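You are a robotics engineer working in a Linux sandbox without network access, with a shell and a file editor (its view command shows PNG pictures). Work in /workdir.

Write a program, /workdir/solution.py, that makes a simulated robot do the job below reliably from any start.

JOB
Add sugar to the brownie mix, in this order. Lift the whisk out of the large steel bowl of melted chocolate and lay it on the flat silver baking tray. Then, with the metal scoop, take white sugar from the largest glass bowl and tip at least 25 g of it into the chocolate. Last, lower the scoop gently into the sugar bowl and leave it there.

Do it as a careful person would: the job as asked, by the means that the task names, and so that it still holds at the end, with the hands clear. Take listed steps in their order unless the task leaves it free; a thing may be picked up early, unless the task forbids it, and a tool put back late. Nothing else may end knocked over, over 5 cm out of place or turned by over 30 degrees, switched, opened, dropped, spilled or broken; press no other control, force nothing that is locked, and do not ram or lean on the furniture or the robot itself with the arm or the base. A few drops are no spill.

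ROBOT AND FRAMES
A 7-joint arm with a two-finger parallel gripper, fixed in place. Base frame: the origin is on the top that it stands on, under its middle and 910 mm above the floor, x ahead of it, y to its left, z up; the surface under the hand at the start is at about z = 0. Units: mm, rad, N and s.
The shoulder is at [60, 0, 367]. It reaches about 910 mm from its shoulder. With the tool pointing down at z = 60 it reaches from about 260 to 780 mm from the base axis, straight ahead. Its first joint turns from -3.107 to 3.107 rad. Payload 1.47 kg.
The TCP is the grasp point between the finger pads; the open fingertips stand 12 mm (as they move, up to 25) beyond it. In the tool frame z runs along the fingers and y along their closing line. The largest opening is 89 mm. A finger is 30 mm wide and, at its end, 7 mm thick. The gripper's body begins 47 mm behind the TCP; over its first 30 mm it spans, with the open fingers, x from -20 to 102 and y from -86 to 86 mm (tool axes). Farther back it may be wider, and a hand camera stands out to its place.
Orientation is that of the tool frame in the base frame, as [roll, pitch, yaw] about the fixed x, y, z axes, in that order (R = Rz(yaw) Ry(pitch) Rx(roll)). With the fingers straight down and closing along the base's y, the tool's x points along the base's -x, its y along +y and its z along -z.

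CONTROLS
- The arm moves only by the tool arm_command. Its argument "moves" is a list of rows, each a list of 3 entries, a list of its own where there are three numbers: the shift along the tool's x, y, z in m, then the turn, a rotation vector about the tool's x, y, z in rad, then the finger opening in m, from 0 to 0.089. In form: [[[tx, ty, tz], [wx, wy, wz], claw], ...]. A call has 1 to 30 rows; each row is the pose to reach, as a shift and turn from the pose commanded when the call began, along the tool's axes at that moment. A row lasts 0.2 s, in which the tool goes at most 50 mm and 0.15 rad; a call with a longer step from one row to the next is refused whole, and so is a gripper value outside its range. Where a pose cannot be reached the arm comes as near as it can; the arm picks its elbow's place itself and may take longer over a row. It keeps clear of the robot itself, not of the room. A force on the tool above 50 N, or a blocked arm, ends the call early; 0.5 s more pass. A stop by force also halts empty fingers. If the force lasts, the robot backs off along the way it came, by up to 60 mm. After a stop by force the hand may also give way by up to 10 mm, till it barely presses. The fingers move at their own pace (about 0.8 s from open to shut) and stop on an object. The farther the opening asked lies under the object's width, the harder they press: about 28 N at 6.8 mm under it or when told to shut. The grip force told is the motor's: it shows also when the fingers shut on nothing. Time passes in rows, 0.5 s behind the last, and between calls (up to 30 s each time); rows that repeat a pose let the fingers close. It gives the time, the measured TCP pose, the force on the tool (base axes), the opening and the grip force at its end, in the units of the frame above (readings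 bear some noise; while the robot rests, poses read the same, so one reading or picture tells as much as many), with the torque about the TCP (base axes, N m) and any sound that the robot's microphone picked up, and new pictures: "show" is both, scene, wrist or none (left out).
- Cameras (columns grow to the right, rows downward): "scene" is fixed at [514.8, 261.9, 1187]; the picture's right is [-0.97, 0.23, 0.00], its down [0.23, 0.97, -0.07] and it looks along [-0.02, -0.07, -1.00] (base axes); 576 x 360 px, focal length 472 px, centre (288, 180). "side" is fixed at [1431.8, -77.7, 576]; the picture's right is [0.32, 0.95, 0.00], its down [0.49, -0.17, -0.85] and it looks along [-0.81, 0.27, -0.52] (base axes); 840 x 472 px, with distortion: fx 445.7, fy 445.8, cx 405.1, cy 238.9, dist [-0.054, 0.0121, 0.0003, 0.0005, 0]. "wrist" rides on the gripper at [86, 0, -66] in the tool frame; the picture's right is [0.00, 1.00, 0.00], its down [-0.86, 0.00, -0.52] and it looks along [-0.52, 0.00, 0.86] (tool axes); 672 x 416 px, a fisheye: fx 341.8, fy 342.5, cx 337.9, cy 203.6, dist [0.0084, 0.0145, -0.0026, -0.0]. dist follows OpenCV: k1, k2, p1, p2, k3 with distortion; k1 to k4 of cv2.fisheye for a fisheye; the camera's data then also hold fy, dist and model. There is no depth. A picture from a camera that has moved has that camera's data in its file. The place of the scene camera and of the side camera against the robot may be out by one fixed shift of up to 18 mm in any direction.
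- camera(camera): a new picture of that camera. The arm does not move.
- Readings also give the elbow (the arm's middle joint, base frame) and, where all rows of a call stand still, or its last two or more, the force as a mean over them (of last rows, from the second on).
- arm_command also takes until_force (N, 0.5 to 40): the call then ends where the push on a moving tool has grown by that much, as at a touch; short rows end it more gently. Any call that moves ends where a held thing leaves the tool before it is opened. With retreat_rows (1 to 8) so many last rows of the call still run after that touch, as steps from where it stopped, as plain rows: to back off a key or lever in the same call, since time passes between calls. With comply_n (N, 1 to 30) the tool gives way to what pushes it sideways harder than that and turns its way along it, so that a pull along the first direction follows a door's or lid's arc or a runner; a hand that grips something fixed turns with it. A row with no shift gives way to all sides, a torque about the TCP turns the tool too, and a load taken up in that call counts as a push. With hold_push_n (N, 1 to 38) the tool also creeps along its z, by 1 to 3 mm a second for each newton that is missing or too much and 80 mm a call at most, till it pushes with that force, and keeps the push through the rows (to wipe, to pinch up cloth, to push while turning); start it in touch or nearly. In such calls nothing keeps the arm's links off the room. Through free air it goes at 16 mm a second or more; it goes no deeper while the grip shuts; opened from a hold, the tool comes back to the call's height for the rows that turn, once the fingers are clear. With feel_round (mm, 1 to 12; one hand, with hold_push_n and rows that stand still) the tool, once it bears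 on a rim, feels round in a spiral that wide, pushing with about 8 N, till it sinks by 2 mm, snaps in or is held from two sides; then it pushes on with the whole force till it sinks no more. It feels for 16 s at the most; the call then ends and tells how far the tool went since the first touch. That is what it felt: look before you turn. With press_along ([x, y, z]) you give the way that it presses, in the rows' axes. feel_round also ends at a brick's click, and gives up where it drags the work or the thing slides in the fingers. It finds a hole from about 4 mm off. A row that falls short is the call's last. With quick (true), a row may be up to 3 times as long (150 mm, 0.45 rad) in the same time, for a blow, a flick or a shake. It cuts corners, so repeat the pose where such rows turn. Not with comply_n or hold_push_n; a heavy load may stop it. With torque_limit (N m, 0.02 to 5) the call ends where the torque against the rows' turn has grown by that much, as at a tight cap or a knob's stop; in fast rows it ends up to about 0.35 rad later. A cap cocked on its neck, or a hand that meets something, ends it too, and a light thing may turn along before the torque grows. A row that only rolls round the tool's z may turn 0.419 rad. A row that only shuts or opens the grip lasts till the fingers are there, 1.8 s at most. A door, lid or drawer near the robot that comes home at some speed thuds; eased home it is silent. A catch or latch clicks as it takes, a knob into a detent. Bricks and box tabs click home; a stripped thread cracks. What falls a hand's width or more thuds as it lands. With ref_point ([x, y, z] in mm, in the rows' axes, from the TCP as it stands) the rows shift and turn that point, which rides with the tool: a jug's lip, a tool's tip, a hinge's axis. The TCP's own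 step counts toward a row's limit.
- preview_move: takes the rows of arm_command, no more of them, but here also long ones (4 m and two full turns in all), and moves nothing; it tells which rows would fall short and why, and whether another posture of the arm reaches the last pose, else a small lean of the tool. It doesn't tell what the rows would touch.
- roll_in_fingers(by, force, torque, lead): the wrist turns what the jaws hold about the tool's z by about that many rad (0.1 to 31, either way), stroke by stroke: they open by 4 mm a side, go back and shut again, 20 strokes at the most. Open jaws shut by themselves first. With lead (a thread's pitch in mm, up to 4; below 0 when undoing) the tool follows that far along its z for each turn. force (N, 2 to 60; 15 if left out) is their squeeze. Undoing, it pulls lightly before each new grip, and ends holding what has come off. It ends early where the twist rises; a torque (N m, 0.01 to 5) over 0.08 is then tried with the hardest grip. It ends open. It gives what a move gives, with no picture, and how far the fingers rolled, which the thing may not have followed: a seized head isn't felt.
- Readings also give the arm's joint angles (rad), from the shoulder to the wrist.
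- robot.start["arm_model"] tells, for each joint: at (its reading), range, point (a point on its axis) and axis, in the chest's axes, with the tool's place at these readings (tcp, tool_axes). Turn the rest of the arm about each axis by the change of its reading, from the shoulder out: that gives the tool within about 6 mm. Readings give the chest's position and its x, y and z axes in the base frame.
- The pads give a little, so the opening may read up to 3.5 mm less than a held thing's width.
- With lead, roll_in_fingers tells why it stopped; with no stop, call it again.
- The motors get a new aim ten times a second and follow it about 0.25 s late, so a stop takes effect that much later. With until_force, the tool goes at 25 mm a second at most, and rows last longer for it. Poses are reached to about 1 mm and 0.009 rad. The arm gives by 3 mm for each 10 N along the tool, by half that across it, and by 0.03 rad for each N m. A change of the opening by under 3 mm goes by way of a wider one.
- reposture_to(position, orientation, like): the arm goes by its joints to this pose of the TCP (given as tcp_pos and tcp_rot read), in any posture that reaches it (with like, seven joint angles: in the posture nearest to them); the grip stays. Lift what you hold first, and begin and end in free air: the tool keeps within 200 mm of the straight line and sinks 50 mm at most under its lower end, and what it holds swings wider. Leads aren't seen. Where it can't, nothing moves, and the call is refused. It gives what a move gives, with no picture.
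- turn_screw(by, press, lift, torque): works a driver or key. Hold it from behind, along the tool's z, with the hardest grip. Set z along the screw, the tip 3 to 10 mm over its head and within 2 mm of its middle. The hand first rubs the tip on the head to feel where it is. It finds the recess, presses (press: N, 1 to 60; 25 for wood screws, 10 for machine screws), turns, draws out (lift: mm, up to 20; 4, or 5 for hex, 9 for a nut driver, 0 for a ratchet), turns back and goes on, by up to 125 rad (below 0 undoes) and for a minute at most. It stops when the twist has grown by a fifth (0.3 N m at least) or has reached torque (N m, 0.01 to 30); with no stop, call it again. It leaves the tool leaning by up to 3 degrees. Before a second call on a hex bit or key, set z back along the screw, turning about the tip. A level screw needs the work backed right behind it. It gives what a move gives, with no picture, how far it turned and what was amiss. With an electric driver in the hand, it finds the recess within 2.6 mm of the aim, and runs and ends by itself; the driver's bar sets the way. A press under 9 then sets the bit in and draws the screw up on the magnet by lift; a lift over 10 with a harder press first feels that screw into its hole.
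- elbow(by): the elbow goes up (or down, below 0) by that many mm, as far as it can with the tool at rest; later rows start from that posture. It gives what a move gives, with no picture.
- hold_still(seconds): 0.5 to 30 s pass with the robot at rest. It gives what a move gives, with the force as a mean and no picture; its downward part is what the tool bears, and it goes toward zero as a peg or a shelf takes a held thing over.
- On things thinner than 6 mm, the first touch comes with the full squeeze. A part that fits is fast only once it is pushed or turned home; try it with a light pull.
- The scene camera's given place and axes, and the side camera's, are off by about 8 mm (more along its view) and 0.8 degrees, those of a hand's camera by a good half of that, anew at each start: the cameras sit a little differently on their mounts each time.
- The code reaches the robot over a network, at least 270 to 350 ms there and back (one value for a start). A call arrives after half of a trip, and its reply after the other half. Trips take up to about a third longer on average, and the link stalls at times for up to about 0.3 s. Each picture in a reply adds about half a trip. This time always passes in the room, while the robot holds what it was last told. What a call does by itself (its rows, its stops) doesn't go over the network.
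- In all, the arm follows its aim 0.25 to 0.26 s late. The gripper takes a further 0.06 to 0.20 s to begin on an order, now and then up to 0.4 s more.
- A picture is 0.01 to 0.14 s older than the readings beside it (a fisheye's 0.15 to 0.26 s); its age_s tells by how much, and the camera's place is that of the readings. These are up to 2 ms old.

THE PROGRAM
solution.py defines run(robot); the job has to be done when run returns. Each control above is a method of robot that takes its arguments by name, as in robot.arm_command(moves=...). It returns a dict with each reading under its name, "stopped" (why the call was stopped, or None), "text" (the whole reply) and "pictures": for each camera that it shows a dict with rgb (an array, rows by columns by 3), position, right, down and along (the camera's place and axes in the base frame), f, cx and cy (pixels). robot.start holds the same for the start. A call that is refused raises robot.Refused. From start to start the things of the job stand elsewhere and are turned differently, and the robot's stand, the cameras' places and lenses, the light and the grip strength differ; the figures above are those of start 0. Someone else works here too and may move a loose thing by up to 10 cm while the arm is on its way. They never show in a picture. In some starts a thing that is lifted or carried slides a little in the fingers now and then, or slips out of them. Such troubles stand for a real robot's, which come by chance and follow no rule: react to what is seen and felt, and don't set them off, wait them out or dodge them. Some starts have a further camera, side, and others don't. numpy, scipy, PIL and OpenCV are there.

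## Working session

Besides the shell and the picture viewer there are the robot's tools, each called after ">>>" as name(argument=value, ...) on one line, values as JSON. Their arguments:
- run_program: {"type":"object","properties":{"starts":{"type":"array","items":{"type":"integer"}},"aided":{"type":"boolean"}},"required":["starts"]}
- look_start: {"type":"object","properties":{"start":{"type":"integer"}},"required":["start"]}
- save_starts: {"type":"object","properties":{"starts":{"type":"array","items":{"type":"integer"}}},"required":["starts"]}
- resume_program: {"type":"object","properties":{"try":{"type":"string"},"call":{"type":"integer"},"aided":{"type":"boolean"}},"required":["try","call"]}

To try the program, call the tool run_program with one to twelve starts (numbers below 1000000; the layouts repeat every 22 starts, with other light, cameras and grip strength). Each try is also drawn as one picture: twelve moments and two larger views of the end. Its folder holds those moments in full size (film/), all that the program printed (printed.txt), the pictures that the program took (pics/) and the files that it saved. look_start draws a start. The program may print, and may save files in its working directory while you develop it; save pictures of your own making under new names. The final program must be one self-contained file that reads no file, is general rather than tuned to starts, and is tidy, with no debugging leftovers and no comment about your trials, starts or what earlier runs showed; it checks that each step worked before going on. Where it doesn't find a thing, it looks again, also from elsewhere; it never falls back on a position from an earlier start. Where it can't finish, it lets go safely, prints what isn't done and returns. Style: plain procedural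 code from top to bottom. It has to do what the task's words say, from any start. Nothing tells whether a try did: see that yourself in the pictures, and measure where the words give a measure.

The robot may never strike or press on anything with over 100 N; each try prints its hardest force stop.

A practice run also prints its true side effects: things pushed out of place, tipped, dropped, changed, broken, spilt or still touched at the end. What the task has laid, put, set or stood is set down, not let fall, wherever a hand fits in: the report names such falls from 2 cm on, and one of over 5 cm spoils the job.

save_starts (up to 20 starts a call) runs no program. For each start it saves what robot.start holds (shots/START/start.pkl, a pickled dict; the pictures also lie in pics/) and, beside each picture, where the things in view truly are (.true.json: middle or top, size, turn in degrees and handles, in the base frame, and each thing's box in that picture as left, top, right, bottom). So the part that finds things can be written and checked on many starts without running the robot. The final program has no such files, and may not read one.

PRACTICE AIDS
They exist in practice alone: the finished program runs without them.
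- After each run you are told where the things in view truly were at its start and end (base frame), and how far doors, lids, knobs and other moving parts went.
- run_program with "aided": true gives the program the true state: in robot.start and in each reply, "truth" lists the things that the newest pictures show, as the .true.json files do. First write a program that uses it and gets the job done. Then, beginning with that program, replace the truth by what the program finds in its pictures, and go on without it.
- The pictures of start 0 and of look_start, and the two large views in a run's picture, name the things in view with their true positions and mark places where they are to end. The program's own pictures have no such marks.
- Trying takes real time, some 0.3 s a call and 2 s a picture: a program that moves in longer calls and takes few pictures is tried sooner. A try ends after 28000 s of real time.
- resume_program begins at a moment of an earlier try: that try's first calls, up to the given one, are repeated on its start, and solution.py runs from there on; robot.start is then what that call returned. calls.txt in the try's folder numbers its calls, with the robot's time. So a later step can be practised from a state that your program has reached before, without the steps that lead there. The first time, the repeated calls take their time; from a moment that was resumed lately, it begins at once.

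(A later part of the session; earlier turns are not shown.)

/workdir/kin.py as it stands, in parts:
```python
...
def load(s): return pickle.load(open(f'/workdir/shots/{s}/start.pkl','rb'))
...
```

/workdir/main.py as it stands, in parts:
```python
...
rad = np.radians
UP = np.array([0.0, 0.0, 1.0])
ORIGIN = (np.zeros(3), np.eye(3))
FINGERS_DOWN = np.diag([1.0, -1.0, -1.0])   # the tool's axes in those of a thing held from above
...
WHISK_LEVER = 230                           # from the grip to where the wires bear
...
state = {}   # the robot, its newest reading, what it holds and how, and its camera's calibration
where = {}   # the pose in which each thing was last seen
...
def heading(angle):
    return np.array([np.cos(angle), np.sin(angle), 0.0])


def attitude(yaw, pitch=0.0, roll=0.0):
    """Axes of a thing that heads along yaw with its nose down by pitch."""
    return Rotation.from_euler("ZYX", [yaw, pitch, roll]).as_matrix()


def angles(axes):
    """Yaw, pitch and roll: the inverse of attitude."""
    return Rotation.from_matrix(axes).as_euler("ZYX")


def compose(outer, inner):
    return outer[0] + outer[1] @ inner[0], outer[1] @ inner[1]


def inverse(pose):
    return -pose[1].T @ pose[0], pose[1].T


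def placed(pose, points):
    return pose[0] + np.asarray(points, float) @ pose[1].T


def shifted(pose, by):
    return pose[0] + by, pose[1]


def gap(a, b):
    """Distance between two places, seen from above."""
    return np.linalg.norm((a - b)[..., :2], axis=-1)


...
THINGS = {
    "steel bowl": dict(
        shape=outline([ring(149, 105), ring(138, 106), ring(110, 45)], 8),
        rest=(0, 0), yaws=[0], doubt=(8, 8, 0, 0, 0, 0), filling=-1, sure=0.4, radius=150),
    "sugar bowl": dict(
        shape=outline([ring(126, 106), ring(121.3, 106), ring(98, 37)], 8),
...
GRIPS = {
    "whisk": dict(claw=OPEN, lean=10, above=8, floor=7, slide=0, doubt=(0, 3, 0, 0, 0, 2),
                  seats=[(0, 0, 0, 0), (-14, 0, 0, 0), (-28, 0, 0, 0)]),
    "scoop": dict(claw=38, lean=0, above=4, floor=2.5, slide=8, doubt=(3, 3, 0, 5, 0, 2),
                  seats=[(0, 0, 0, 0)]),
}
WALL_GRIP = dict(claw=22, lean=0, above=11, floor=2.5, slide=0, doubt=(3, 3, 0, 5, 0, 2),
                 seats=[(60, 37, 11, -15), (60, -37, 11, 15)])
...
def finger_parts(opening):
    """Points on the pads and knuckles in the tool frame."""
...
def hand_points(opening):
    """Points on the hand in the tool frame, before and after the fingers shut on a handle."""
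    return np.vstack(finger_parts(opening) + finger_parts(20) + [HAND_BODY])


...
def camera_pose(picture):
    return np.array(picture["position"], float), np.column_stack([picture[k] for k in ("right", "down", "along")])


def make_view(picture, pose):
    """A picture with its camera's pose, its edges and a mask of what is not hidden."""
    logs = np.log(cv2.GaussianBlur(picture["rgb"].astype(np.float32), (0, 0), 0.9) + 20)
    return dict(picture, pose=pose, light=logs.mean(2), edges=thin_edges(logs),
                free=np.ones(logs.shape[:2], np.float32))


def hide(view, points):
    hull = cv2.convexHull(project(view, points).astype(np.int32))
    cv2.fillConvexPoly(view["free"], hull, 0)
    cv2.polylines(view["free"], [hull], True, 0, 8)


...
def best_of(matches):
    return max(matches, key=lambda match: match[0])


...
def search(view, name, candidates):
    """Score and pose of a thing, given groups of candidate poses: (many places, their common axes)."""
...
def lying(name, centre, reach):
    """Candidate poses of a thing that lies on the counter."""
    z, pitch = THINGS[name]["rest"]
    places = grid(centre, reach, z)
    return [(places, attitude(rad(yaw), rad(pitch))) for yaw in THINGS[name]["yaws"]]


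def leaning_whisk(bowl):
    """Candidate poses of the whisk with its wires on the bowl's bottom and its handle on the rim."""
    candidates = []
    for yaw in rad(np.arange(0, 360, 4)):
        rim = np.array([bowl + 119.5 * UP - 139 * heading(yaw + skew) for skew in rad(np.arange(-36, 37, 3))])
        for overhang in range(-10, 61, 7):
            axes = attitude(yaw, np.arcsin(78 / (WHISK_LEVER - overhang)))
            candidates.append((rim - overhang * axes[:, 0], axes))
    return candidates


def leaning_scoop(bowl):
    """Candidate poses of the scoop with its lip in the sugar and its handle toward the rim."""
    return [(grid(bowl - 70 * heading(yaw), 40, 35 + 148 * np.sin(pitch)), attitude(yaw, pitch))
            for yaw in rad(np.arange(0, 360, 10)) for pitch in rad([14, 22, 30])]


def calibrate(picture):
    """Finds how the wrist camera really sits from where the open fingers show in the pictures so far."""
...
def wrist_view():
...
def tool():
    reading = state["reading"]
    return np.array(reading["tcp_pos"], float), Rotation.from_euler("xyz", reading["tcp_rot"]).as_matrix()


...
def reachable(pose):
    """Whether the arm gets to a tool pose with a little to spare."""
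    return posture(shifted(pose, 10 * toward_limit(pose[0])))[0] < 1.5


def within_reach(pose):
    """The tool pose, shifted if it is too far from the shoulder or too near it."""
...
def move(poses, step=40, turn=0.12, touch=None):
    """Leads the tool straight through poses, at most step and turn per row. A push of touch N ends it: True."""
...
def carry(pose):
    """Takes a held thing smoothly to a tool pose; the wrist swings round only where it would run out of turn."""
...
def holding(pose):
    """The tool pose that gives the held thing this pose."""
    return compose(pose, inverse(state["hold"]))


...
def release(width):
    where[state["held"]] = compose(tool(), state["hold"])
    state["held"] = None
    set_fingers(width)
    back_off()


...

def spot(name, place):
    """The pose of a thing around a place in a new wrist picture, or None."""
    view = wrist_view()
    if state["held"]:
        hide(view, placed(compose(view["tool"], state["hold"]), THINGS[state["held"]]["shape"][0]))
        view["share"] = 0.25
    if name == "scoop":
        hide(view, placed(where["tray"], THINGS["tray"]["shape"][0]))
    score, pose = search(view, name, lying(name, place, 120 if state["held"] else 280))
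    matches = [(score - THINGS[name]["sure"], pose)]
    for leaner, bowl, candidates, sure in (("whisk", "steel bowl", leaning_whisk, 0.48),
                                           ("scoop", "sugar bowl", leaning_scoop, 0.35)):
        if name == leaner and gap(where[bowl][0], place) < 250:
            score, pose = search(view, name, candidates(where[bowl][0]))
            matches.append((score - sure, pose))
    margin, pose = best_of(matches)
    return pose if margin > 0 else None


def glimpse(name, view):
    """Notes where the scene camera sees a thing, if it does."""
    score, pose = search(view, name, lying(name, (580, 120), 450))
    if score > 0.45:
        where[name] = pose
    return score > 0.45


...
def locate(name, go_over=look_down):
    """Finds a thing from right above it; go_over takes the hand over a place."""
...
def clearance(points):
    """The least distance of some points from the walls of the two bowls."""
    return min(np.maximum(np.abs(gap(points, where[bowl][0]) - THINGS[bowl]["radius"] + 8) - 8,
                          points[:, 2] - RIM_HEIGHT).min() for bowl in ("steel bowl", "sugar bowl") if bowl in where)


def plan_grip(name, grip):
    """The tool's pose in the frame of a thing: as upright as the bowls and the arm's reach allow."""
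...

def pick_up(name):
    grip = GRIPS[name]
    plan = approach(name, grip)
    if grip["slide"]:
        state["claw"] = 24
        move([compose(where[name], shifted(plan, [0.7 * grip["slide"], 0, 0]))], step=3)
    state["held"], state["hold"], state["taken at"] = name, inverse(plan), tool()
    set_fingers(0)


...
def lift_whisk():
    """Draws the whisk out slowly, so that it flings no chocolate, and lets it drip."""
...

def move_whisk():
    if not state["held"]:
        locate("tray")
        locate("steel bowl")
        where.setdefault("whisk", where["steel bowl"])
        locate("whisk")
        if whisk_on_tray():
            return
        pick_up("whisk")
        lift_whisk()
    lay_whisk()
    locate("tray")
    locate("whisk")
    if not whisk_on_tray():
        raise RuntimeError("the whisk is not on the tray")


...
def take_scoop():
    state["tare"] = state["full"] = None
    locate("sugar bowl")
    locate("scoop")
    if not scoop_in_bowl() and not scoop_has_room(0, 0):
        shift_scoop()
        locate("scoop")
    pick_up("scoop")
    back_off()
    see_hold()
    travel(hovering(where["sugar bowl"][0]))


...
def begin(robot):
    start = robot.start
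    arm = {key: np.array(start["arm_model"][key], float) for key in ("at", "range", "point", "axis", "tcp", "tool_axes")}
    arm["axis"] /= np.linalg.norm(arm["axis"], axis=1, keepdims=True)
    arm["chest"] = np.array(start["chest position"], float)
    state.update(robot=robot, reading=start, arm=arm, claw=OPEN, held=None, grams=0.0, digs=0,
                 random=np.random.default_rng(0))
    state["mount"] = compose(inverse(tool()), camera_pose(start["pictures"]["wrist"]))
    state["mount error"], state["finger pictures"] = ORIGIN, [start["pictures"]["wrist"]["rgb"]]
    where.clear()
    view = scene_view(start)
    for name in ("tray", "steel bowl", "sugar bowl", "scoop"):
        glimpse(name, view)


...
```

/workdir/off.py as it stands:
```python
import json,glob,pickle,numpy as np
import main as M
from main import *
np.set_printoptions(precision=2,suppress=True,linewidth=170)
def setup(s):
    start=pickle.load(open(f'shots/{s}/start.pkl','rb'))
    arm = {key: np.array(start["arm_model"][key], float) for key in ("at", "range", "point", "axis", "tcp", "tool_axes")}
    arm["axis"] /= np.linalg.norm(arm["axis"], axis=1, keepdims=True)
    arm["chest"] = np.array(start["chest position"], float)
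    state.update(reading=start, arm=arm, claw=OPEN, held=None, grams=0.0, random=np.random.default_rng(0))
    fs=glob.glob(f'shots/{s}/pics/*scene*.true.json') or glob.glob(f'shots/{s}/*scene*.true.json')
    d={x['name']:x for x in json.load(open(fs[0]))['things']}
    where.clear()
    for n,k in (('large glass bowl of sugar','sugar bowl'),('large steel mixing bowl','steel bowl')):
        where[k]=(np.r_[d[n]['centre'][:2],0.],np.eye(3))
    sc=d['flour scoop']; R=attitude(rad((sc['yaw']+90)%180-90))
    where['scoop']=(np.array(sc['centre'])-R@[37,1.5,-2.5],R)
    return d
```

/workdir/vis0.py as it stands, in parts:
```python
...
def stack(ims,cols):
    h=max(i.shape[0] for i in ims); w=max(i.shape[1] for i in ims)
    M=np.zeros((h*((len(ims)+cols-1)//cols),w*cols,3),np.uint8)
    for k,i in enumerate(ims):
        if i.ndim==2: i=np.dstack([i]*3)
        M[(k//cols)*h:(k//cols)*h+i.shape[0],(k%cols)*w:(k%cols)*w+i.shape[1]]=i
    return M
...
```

View /tmp/cmp.png

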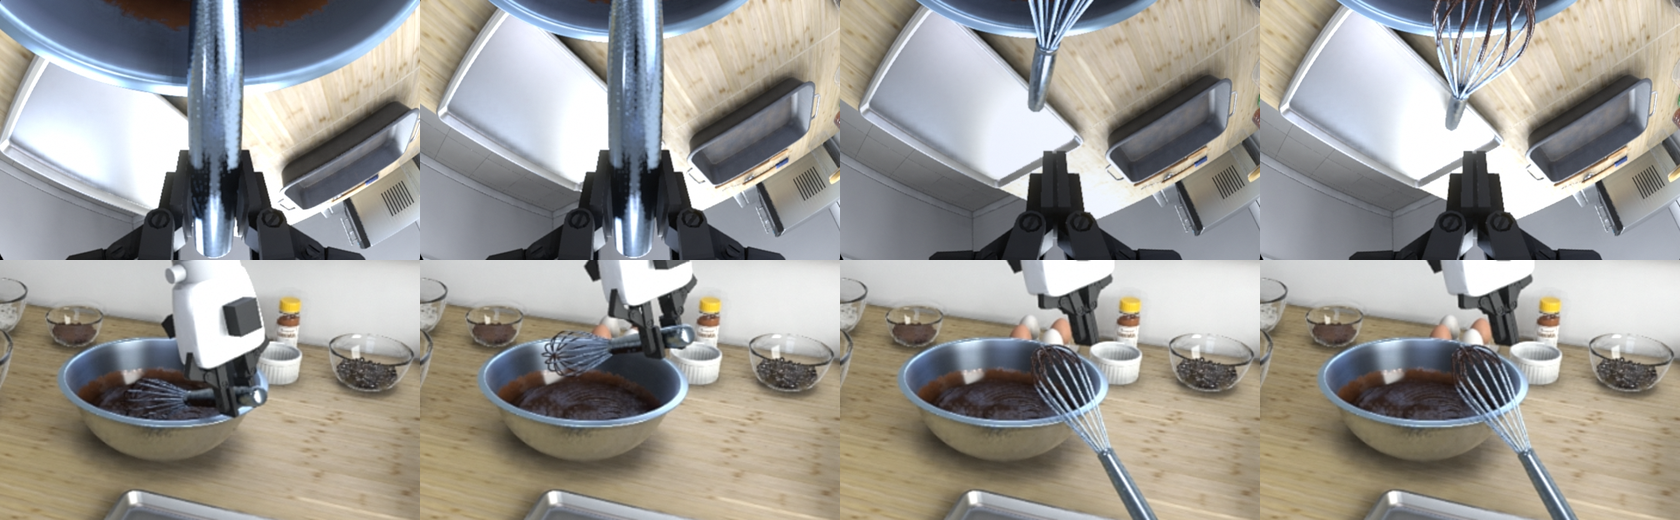

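```bash
cd /workdir; cp main.py main_v3.py; python3 - <<'E'
s=open('main.py').read()
def rep(a,b):
    global s
    assert s.count(a)==1,(s.count(a),a); s=s.replace(a,b)
rep('''    return np.array([np.cos(angle), np.sin(angle), 0.0])''','''    return np.stack([np.cos(angle), np.sin(angle), np.zeros_like(angle)], -1)''')
a=s.index('def leaning_whisk(bowl):'); b=s.index('def leaning_scoop(')
s=s[:a]+'''def whisk_on_rim(bowl, yaw, along, skew=0.0):
    """The pose of a whisk that crosses the rim so far along itself: wires in the bowl, or handle on the counter."""
    height, slope = (119.5, 78 / (WHISK_LEVER - along)) if along < 100 else (137, -122 / (along + 47))
    axes = attitude(yaw, np.arcsin(slope))
    return bowl + height * UP - 139 * heading(yaw + skew) - along * axes[:, 0], axes


def leaning_whisk(bowl):
    """Candidate poses of the whisk on the bowl's rim."""
    return [whisk_on_rim(bowl, yaw, along, rad(np.arange(-36, 37, 3)))
            for yaw in rad(np.arange(0, 360, 4)) for along in (*range(-10, 61, 7), *range(180, 241, 8))]


'''+s[b:]
rep('''WALL_GRIP = dict(''','''NECK_GRIP = dict(claw=60, lean=0, above=8, floor=22, slide=0, doubt=(0, 3, 0, 0, 0, 2),
                 seats=[(80, 0, 0, -25), (80, 0, 0, 25)])
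WALL_GRIP = dict(''')
rep('''def pick_up(name):
    grip = GRIPS[name]
''','''def pick_up(name, grip):
''')
rep('''    pick_up("scoop")''','''    pick_up("scoop", GRIPS["scoop"])''')
rep('''        pick_up("whisk")
''','''        if angles(where["whisk"][1])[1] < rad(-15):
            return_whisk()
            locate("whisk")
        pick_up("whisk", GRIPS["whisk"])
''')
rep('''def move_whisk():''','''def return_whisk():
    """Takes a whisk that has slid out over the rim by its neck and sets it back, so that its handle is in reach."""
    pick_up("whisk", NECK_GRIP)
    lift_whisk()
    goal = holding(whisk_on_rim(where["steel bowl"][0], angles(where["whisk"][1])[0], 40))
    carry(shifted(goal, 110 * UP))
    move([shifted(goal, -10 * UP)], step=4, touch=3)
    release(NECK_GRIP["claw"])


def move_whisk():''')
open('main.py','w').write(s)
E
cat > t18.py <<'E'
from off import *
from PIL import Image
import time
setup(9); b=where['steel bowl'][0]
for f in sorted(glob.glob('runs/051_start119/pics/*wrist.png'))[8:20]:
    j=json.load(open(f[:-3]+'json')); j['rgb']=np.array(Image.open(f).convert('RGB')); j.setdefault('f',j.get('fx'))
    v=make_view(j,camera_pose(j)); t=time.time()
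    s,p=search(v,'whisk',leaning_whisk(b))
    print(f[-13:],np.round(j['position']),'%.2f'%s,placed(p,[115,0,0]).round(),np.degrees(angles(p[1])).round(),'%.1fs'%(time.time()-t))
for s in (0,1,2,4,6,7,9,11,12,13):
    setup(s); b=where['steel bowl'][0]
    for along in (190,207,235):
        where['whisk']=whisk_on_rim(b,rad(137),along,rad(5)); t=time.time()
        try:
            p=plan_grip('whisk',NECK_GRIP); T=compose(where['whisk'],p)
            place,axes=inverse(p); state['hold']=place, FINGERS_DOWN @ attitude(0, angles(FINGERS_DOWN @ axes)[1])
            g=holding(whisk_on_rim(b,rad(137),40))
            print(s,along,T[0].round(),np.degrees(angles(p[1]@FINGERS_DOWN)).round(),'low %.0f room %.0f'%(placed(T,hand_points(60))[:,2].min(),clearance(placed(T,hand_points(60)))),'lift shift',(within_reach(shifted(T,60*UP))[0]-T[0]).round(),'| back: low %.0f room %.0f'%(placed(g,hand_points(60))[:,2].min(),clearance(placed(g,hand_points(60)))),reachable(g),reachable(shifted(g,110*UP)),'%.1fs'%(time.time()-t))
        except RuntimeError as e: print(s,along,e)
E
python3 t18.py
```

```text
028_wrist.png [800. -15. 470.] 0.68 [846. 146.  91.] [134. -27.  -1.] 0.7s
031_wrist.png [670. 286. 470.] 0.67 [851. 145.  89.] [134. -28.   1.] 0.7s
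033_wrist.png [762. 197. 469.] 0.63 [854. 141.  80.] [134. -30.  -1.] 0.7s
036_wrist.png [ 783. -158.  470.] 0.71 [846. 150.  93.] [130. -27.   1.] 0.7s
039_wrist.png [450.   1. 470.] 0.64 [732. 470.  99.] [-111.  -33.   -0.] 0.6s
042_wrist.png [ 784. -160.  470.] 0.72 [847. 151.  93.] [130. -27.   1.] 0.7s
045_wrist.png [701. 280. 470.] 0.72 [851. 144.  88.] [134. -28.   1.] 0.7s
049_wrist.png [346.  91. 470.] 0.39 [470. 441.  83.] [-36. -26.   0.] 0.7s
051_wrist.png [330. 281. 471.] 0.75 [846. 223. 104.] [146. -32.   1.] 0.6s
054_wrist.png [ 783. -160.  470.] 0.74 [846. 150.  93.] [130. -27.   1.] 0.6s
057_wrist.png [792. 117. 470.] 0.66 [848. 147.  91.] [133. -27.  -1.] 0.7s
059_wrist.png [750. -81. 470.] 0.70 [845. 151.  93.] [130. -27.   1.] 0.6s
0 190 [857. 128.  85.] [-10.   7. -56.] low 40 room 30 lift shift [ 0.  0. 60.] | back: low 80 room 5 True True 0.8s
0 207 the whisk is out of reach
0 235 the whisk is out of reach
1 190 [777. 177.  86.] [  0.   0. -35.] low 44 room 50 lift shift [ 0.  0. 60.] | back: low 81 room 6 True True 0.2s
1 207 [789. 166.  82.] [  0.  -0. -35.] low 40 room 60 lift shift [ 0.  0. 60.] | back: low 81 room 6 True True 0.1s
1 235 [809. 146.  75.] [  0.   0. -45.] low 31 room 55 lift shift [ 0.  0. 60.] | back: low 81 room 6 True True 0.3s
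2 190 [770. 177.  86.] [  0.   0. -35.] low 44 room 50 lift shift [ 0.  0. 60.] | back: low 81 room 6 True True 0.2s
2 207 [782. 166.  82.] [  0.  -0. -35.] low 40 room 60 lift shift [ 0.  0. 60.] | back: low 81 room 6 True True 0.1s
2 235 [802. 146.  75.] [  0.   0. -45.] low 31 room 55 lift shift [ 0.  0. 60.] | back: low 81 room 6 True True 0.2s
4 190 [821. 149.  84.] [ -0.   0. -55.] low 39 room 43 lift shift [ 0.  0. 60.] | back: low 81 room 6 True True 0.6s
4 207 [833. 137.  80.] [ -0.   0. -55.] low 34 room 42 lift shift [ 0.  0. 60.] | back: low 81 room 6 True True 0.5s
4 235 [853. 119.  75.] [-10.   7. -56.] low 29 room 31 lift shift [ 0.  0. 60.] | back: low 80 room 5 True True 0.9s
6 190 [821. 200.  84.] [ -0.   0. -55.] low 39 room 43 lift shift [ 0.  0. 60.] | back: low 81 room 6 True True 0.5s
6 207 [833. 188.  80.] [ -0.   0. -55.] low 34 room 42 lift shift [ 0.  0. 60.] | back: low 81 room 6 True True 0.5s
6 235 [853. 170.  75.] [-10.   7. -56.] low 29 room 31 lift shift [ 0.  0. 60.] | back: low 80 room 5 True True 0.8s
7 190 [845. 178.  85.] [-10.   7. -56.] low 40 room 30 lift shift [ 0.  0. 60.] | back: low 80 room 5 True True 0.8s
7 207 [857. 166.  81.] [-10.   7. -56.] low 35 room 36 lift shift [ 0.  0. 60.] | back: low 80 room 5 True True 0.8s
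7 235 the whisk is out of reach
9 190 [843. 128.  86.] [ -9.   8. -46.] low 42 room 37 lift shift [ 0.  0. 60.] | back: low 80 room 5 True True 0.6s
9 207 [854. 116.  81.] [-10.   7. -56.] low 35 room 36 lift shift [ 0.  0. 60.] | back: low 80 room 5 True True 0.7s
9 235 the whisk is out of reach
11 190 the whisk is out of reach
11 207 the whisk is out of reach
11 235 the whisk is out of reach
12 190 [847. 178.  85.] [-10.   7. -56.] low 40 room 30 lift shift [ 0.  0. 60.] | back: low 80 room 5 True True 0.7s
12 207 [859. 166.  81.] [-10.   7. -56.] low 35 room 36 lift shift [ 0.  0. 60.] | back: low 80 room 5 True True 0.7s
12 235 the whisk is out of reach
13 190 [770. 127.  86.] [  0.   0. -35.] low 44 room 50 lift shift [ 0.  0. 60.] | back: low 81 room 6 True True 0.2s
13 207 [782. 116.  82.] [  0.  -0. -35.] low 40 room 60 lift shift [ 0.  0. 60.] | back: low 81 room 6 True True 0.1s
13 235 [802.  96.  75.] [  0.   0. -45.] low 31 room 55 lift shift [ 0.  0. 60.] | back: low 81 room 6 True True 0.3s
```

```bash
cd /workdir; sed -i 's/seats=\[(80, 0, 0, -25), (80, 0, 0, 25)\])/seats=[(96, 0, 0, -35), (96, 0, 0, 35)])/' main.py; python3 t18.py | tail -30 | grep -v "^[1246] \|^13"; cat > t19.py <<'E'
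from off import *
from PIL import Image
for r in sorted(glob.glob('runs/051_*')+glob.glob('runs/028_*')):
    s=int(r.split('start')[1]); setup(s%22); b=where['steel bowl'][0]
    C=leaning_whisk(b); ins=[c for c in C if c[1][2,0]<0]; out=[c for c in C if c[1][2,0]>0]; line=''
    for f in sorted(glob.glob(r+'/pics/*wrist.png'))[3:5]:
        j=json.load(open(f[:-3]+'json')); j['rgb']=np.array(Image.open(f).convert('RGB')); j.setdefault('f',j.get('fx'))
        v=make_view(j,camera_pose(j))
        a=[search(v,'whisk',c) for c in (ins,out,C)]
        line+=' | in %.2f out %.2f all %.2f err %3.0f'%(a[0][0],a[1][0],a[2][0],np.linalg.norm(placed(a[2][1],[115,0,0])-b-[51,-54,90]))
    print(s,line)
E
python3 t19.py
```

```text
0 190 [847. 137.  93.] [-10.   7. -56.] low 48 room 36 lift shift [ 0.  0. 60.] | back: low 73 room 19 True True 0.6s
0 207 [859. 126.  88.] [-10.   7. -56.] low 43 room 31 lift shift [ 0.  0. 60.] | back: low 73 room 19 True True 0.7s
0 235 [878. 107.  81.] [-11.   5. -65.] low 34 room 24 lift shift [ 0.  0. 60.] | back: low 73 room 19 True True 0.8s
7 190 [836. 187.  94.] [ -9.   8. -46.] low 50 room 38 lift shift [ 0.  0. 60.] | back: low 73 room 19 True True 0.5s
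7 207 [847. 176.  88.] [-10.   7. -56.] low 43 room 31 lift shift [ 0.  0. 60.] | back: low 73 room 19 True True 0.8s
7 235 [867. 157.  82.] [-10.   7. -56.] low 36 room 31 lift shift [ 0.  0. 60.] | back: low 73 room 19 True True 0.7s
9 190 [833. 136.  93.] [ -0.   0. -55.] low 47 room 35 lift shift [ 0.  0. 60.] | back: low 74 room 20 True True 0.3s
9 207 [845. 126.  89.] [ -9.   8. -46.] low 45 room 38 lift shift [ 0.  0. 60.] | back: low 73 room 19 True True 0.5s
9 235 [864. 107.  82.] [-10.   7. -56.] low 36 room 31 lift shift [ 0.  0. 60.] | back: low 73 room 19 True True 0.7s
11 190 [860. 108.  93.] [-10.   7. -56.] low 48 room 36 lift shift [ 0.  0. 60.] | back: low 73 room 19 True True 0.7s
11 207 [871.  97.  87.] [-11.   5. -65.] low 41 room 22 lift shift [ 0.  0. 60.] | back: low 73 room 19 True True 0.8s
11 235 the whisk is out of reach
12 190 [838. 187.  94.] [ -9.   8. -46.] low 50 room 38 lift shift [ 0.  0. 60.] | back: low 73 room 19 True True 0.5s
12 207 [849. 176.  88.] [-10.   7. -56.] low 43 room 31 lift shift [ 0.  0. 60.] | back: low 73 room 19 True True 0.7s
12 235 the whisk is out of reach
100  | in 0.57 out 0.49 all 0.57 err   5 | in 0.51 out 0.39 all 0.51 err   5
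101  | in 0.49 out 0.47 all 0.49 err   5 | in 0.43 out 0.33 all 0.43 err   3
102  | in 0.52 out 0.46 all 0.52 err   3 | in 0.49 out 0.34 all 0.49 err   2
103  | in 0.69 out 0.44 all 0.69 err   6 | in 0.76 out 0.42 all 0.76 err   5
104  | in 0.56 out 0.41 all 0.56 err   1 | in 0.51 out 0.39 all 0.51 err   1
105  | in 0.64 out 0.56 all 0.64 err   7 | in 0.52 out 0.34 all 0.52 err   6
106  | in 0.66 out 0.54 all 0.66 err   7 | in 0.72 out 0.39 all 0.72 err   9
107  | in 0.63 out 0.45 all 0.63 err   7 | in 0.67 out 0.38 all 0.67 err   4
108  | in 0.56 out 0.42 all 0.57 err   8 | in 0.56 out 0.41 all 0.56 err  12
109  | in 0.60 out 0.52 all 0.59 err   6 | in 0.63 out 0.37 all 0.64 err   6
110  | in 0.58 out 0.55 all 0.57 err   7 | in 0.49 out 0.31 all 0.49 err   4
111  | in 0.65 out 0.56 all 0.65 err   5 | in 0.61 out 0.46 all 0.61 err   4
112  | in 0.54 out 0.51 all 0.55 err   1 | in 0.53 out 0.37 all 0.53 err   2
113  | in 0.53 out 0.58 all 0.52 err  11 | in 0.52 out 0.41 all 0.51 err  12
114  | in 0.59 out 0.52 all 0.59 err   4 | in 0.63 out 0.37 all 0.63 err   6
115  | in 0.64 out 0.50 all 0.63 err   2 | in 0.55 out 0.42 all 0.55 err   1
116  | in 0.62 out 0.52 all 0.62 err   7 | in 0.72 out 0.41 all 0.72 err   5
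117  | in 0.70 out 0.51 all 0.70 err   9 | in 0.74 out 0.44 all 0.74 err   8
118  | in 0.55 out 0.53 all 0.55 err   9 | in 0.45 out 0.35 all 0.45 err   6
119  | in 0.54 out 0.42 all 0.54 err   6 | in 0.53 out 0.36 all 0.53 err   5
120  | in 0.58 out 0.45 all 0.58 err   3 | in 0.53 out 0.33 all 0.53 err   5
121  | in 0.64 out 0.47 all 0.65 err   6 | in 0.78 out 0.32 all 0.78 err   8
122  | in 0.62 out 0.54 all 0.62 err   5 | in 0.65 out 0.33 all 0.65 err   3
123  | in 0.59 out 0.52 all 0.59 err  12 | in 0.54 out 0.38 all 0.38 err 219
```

```bash
cd /workdir; python3 - <<'E'
s=open('main.py').read()
def rep(a,b):
    global s
    assert s.count(a)==1,(s.count(a),a); s=s.replace(a,b)
rep('''def leaning_whisk(bowl):
    """Candidate poses of the whisk on the bowl's rim."""
    return [whisk_on_rim(bowl, yaw, along, rad(np.arange(-36, 37, 3)))
            for yaw in rad(np.arange(0, 360, 4)) for along in (*range(-10, 61, 7), *range(180, 241, 8))]
''','''def leaning_whisk(bowl, alongs):
    """Candidate poses of the whisk on the bowl's rim."""
    return [whisk_on_rim(bowl, yaw, along, rad(np.arange(-36, 37, 3)))
            for yaw in rad(np.arange(0, 360, 4)) for along in alongs]
''')
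a=s.index('def spot(name, place):'); b=s.index('def glimpse(')
s=s[:a]+'''def ways_to_rest(name, place):
    """Each way in which a thing may rest around a place: its candidate poses and the score that counts."""
    yield lying(name, place, 120 if state["held"] else 280), THINGS[name]["sure"]
    if name == "scoop" and gap(where["sugar bowl"][0], place) < 250:
        yield leaning_scoop(where["sugar bowl"][0]), 0.35
    if name == "whisk" and gap(where["steel bowl"][0], place) < 280:
        yield leaning_whisk(where["steel bowl"][0], range(-10, 61, 7)), 0.48
        if state["taken at"]:
            yield leaning_whisk(where["steel bowl"][0], range(180, 241, 8)), 0.56


def spot(name, place):
    """The pose of a thing around a place in a new wrist picture, or None."""
    view = wrist_view()
    if state["held"]:
        hide(view, placed(compose(view["tool"], state["hold"]), THINGS[state["held"]]["shape"][0]))
        view["share"] = 0.25
    if name == "scoop":
        hide(view, placed(where["tray"], THINGS["tray"]["shape"][0]))
    matches = []
    for candidates, sure in ways_to_rest(name, place):
        score, pose = search(view, name, candidates)
        matches.append((score - sure, pose))
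    margin, pose = best_of(matches)
    return pose if margin > 0 else None


'''+s[b:]
rep('''    arm = {key: np.array(start["arm_model"][key], float) for key in ("at", "range", "point", "axis", "tcp", "tool_axes")}
''','''    arm = {key: np.array(start["arm_model"][key], float)
           for key in ("at", "range", "point", "axis", "tcp", "tool_axes")}
''')
rep('''    state["mount error"], state["finger pictures"] = ORIGIN, [start["pictures"]["wrist"]["rgb"]]
''','''    state["mount error"], state["finger pictures"] = ORIGIN, [start["pictures"]["wrist"]["rgb"]]
    state["taken at"] = None
''')
open('main.py','w').write(s)
E
cat > t20.py <<'E'
from off import *
from PIL import Image
import main
def load(f):
    j=json.load(open(f[:-3]+'json')); j['rgb']=np.array(Image.open(f).convert('RGB')); j.setdefault('f',j.get('fx')); return j
def view(f):
    j=load(f); v=make_view(j,compose(camera_pose(j),state['mount error'])); t=compose(camera_pose(j),inverse(state['mount']))
    for part in finger_parts(89): hide(v,placed(t,part))
    return v
for r in sorted(glob.glob('runs/051_*')+glob.glob('runs/028_*')+glob.glob('runs/047_*')):
    s=int(r.split('start')[1]); setup(s%22); b=where['steel bowl'][0]
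    fs=sorted(glob.glob(r+'/pics/*wrist.png'))
    state['mount']=compose(inverse(tool()),camera_pose(state['reading']['pictures']['wrist'])); state['mount error']=ORIGIN; state['finger pictures']=[load(fs[0])['rgb']]
    for f in fs[1:4]: calibrate(load(f))
    ins=leaning_whisk(b,range(-10,61,7)); out=leaning_whisk(b,range(180,241,8)); line=''
    use=fs[2:4]
    if s==119: use+=fs[8:11]+fs[14:15]+fs[18:19]
    for f in use:
        v=view(f); c=v['pose'][0]
        a=[search(v,'whisk',k) for k in (ins,out,lying('whisk',c,280))]
        line+=' | in %.2f (%2.0f) out %.2f ly %.2f'%(a[0][0],np.linalg.norm(placed(a[0][1],[115,0,0])-b-[51,-54,90]),a[1][0],a[2][0])
    print(s,line)
E
python3 t20.py
```

```text
100  | in 0.67 ( 3) out 0.44 ly 0.58 | in 0.65 ( 3) out 0.43 ly 0.48
101  | in 0.62 ( 3) out 0.55 ly 0.53 | in 0.54 ( 1) out 0.37 ly 0.56
102  | in 0.57 ( 3) out 0.49 ly 0.57 | in 0.50 ( 4) out 0.45 ly 0.60
103  | in 0.62 ( 2) out 0.47 ly 0.59 | in 0.68 ( 2) out 0.47 ly 0.49
104  | in 0.65 ( 2) out 0.46 ly 0.53 | in 0.60 ( 4) out 0.39 ly 0.58
105  | in 0.62 ( 7) out 0.44 ly 0.56 | in 0.64 ( 5) out 0.41 ly 0.58
106  | in 0.62 ( 1) out 0.46 ly 0.49 | in 0.62 ( 3) out 0.39 ly 0.55
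107  | in 0.64 ( 2) out 0.46 ly 0.52 | in 0.62 ( 2) out 0.37 ly 0.56
108  | in 0.62 ( 2) out 0.47 ly 0.57 | in 0.57 ( 2) out 0.47 ly 0.53
109  | in 0.60 ( 2) out 0.44 ly 0.48 | in 0.57 ( 3) out 0.36 ly 0.59
110  | in 0.60 ( 3) out 0.40 ly 0.54 | in 0.58 ( 4) out 0.37 ly 0.54
111  | in 0.64 ( 3) out 0.47 ly 0.51 | in 0.67 ( 3) out 0.41 ly 0.59
0  | in 0.68 ( 2) out 0.48 ly 0.50 | in 0.68 ( 2) out 0.43 ly 0.58
1  | in 0.60 ( 2) out 0.45 ly 0.56 | in 0.57 ( 2) out 0.47 ly 0.53
10  | in 0.60 ( 4) out 0.57 ly 0.62 | in 0.59 ( 5) out 0.35 ly 0.56
11  | in 0.62 ( 1) out 0.47 ly 0.53 | in 0.64 ( 2) out 0.40 ly 0.55
2  | in 0.65 ( 3) out 0.52 ly 0.55 | in 0.61 ( 3) out 0.44 ly 0.56
3  | in 0.58 ( 4) out 0.49 ly 0.59 | in 0.56 ( 5) out 0.44 ly 0.58
4  | in 0.60 ( 1) out 0.48 ly 0.55 | in 0.53 ( 2) out 0.39 ly 0.55
5  | in 0.59 ( 3) out 0.47 ly 0.47 | in 0.57 ( 4) out 0.47 ly 0.53
6  | in 0.64 ( 3) out 0.50 ly 0.59 | in 0.61 ( 4) out 0.49 ly 0.44
7  | in 0.62 ( 1) out 0.53 ly 0.48 | in 0.65 ( 4) out 0.50 ly 0.61
8  | in 0.60 ( 2) out 0.45 ly 0.58 | in 0.64 ( 1) out 0.40 ly 0.58
9  | in 0.64 ( 2) out 0.47 ly 0.49 | in 0.61 ( 2) out 0.39 ly 0.57
112  | in 0.63 ( 4) out 0.50 ly 0.47 | in 0.57 ( 5) out 0.44 ly 0.53
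113  | in 0.61 ( 3) out 0.51 ly 0.61 | in 0.53 ( 2) out 0.37 ly 0.56
114  | in 0.63 ( 2) out 0.44 ly 0.49 | in 0.57 ( 2) out 0.45 ly 0.50
115  | in 0.63 ( 1) out 0.40 ly 0.57 | in 0.63 ( 3) out 0.37 ly 0.61
116  | in 0.60 ( 2) out 0.47 ly 0.49 | in 0.60 ( 3) out 0.51 ly 0.59
117  | in 0.68 ( 2) out 0.60 ly 0.62 | in 0.65 ( 3) out 0.39 ly 0.61
118  | in 0.60 ( 3) out 0.42 ly 0.59 | in 0.60 ( 2) out 0.35 ly 0.59
119  | in 0.57 ( 5) out 0.45 ly 0.59 | in 0.55 ( 3) out 0.35 ly 0.56 | in 0.45 (43) out 0.69 ly 0.69 | in 0.32 (73) out 0.67 ly 0.42 | in 0.37 (70) out 0.70 ly 0.60 | in 0.31 (67) out 0.72 ly 0.50 | in 0.42 (60) out 0.69 ly 0.68
120  | in 0.62 ( 2) out 0.58 ly 0.57 | in 0.59 ( 3) out 0.38 ly 0.57
121  | in 0.64 ( 4) out 0.43 ly 0.47 | in 0.62 ( 3) out 0.36 ly 0.61
122  | in 0.68 ( 2) out 0.47 ly 0.49 | in 0.61 ( 6) out 0.49 ly 0.53
123  | in 0.61 ( 4) out 0.47 ly 0.56 | in 0.61 ( 4) out 0.43 ly 0.50
```

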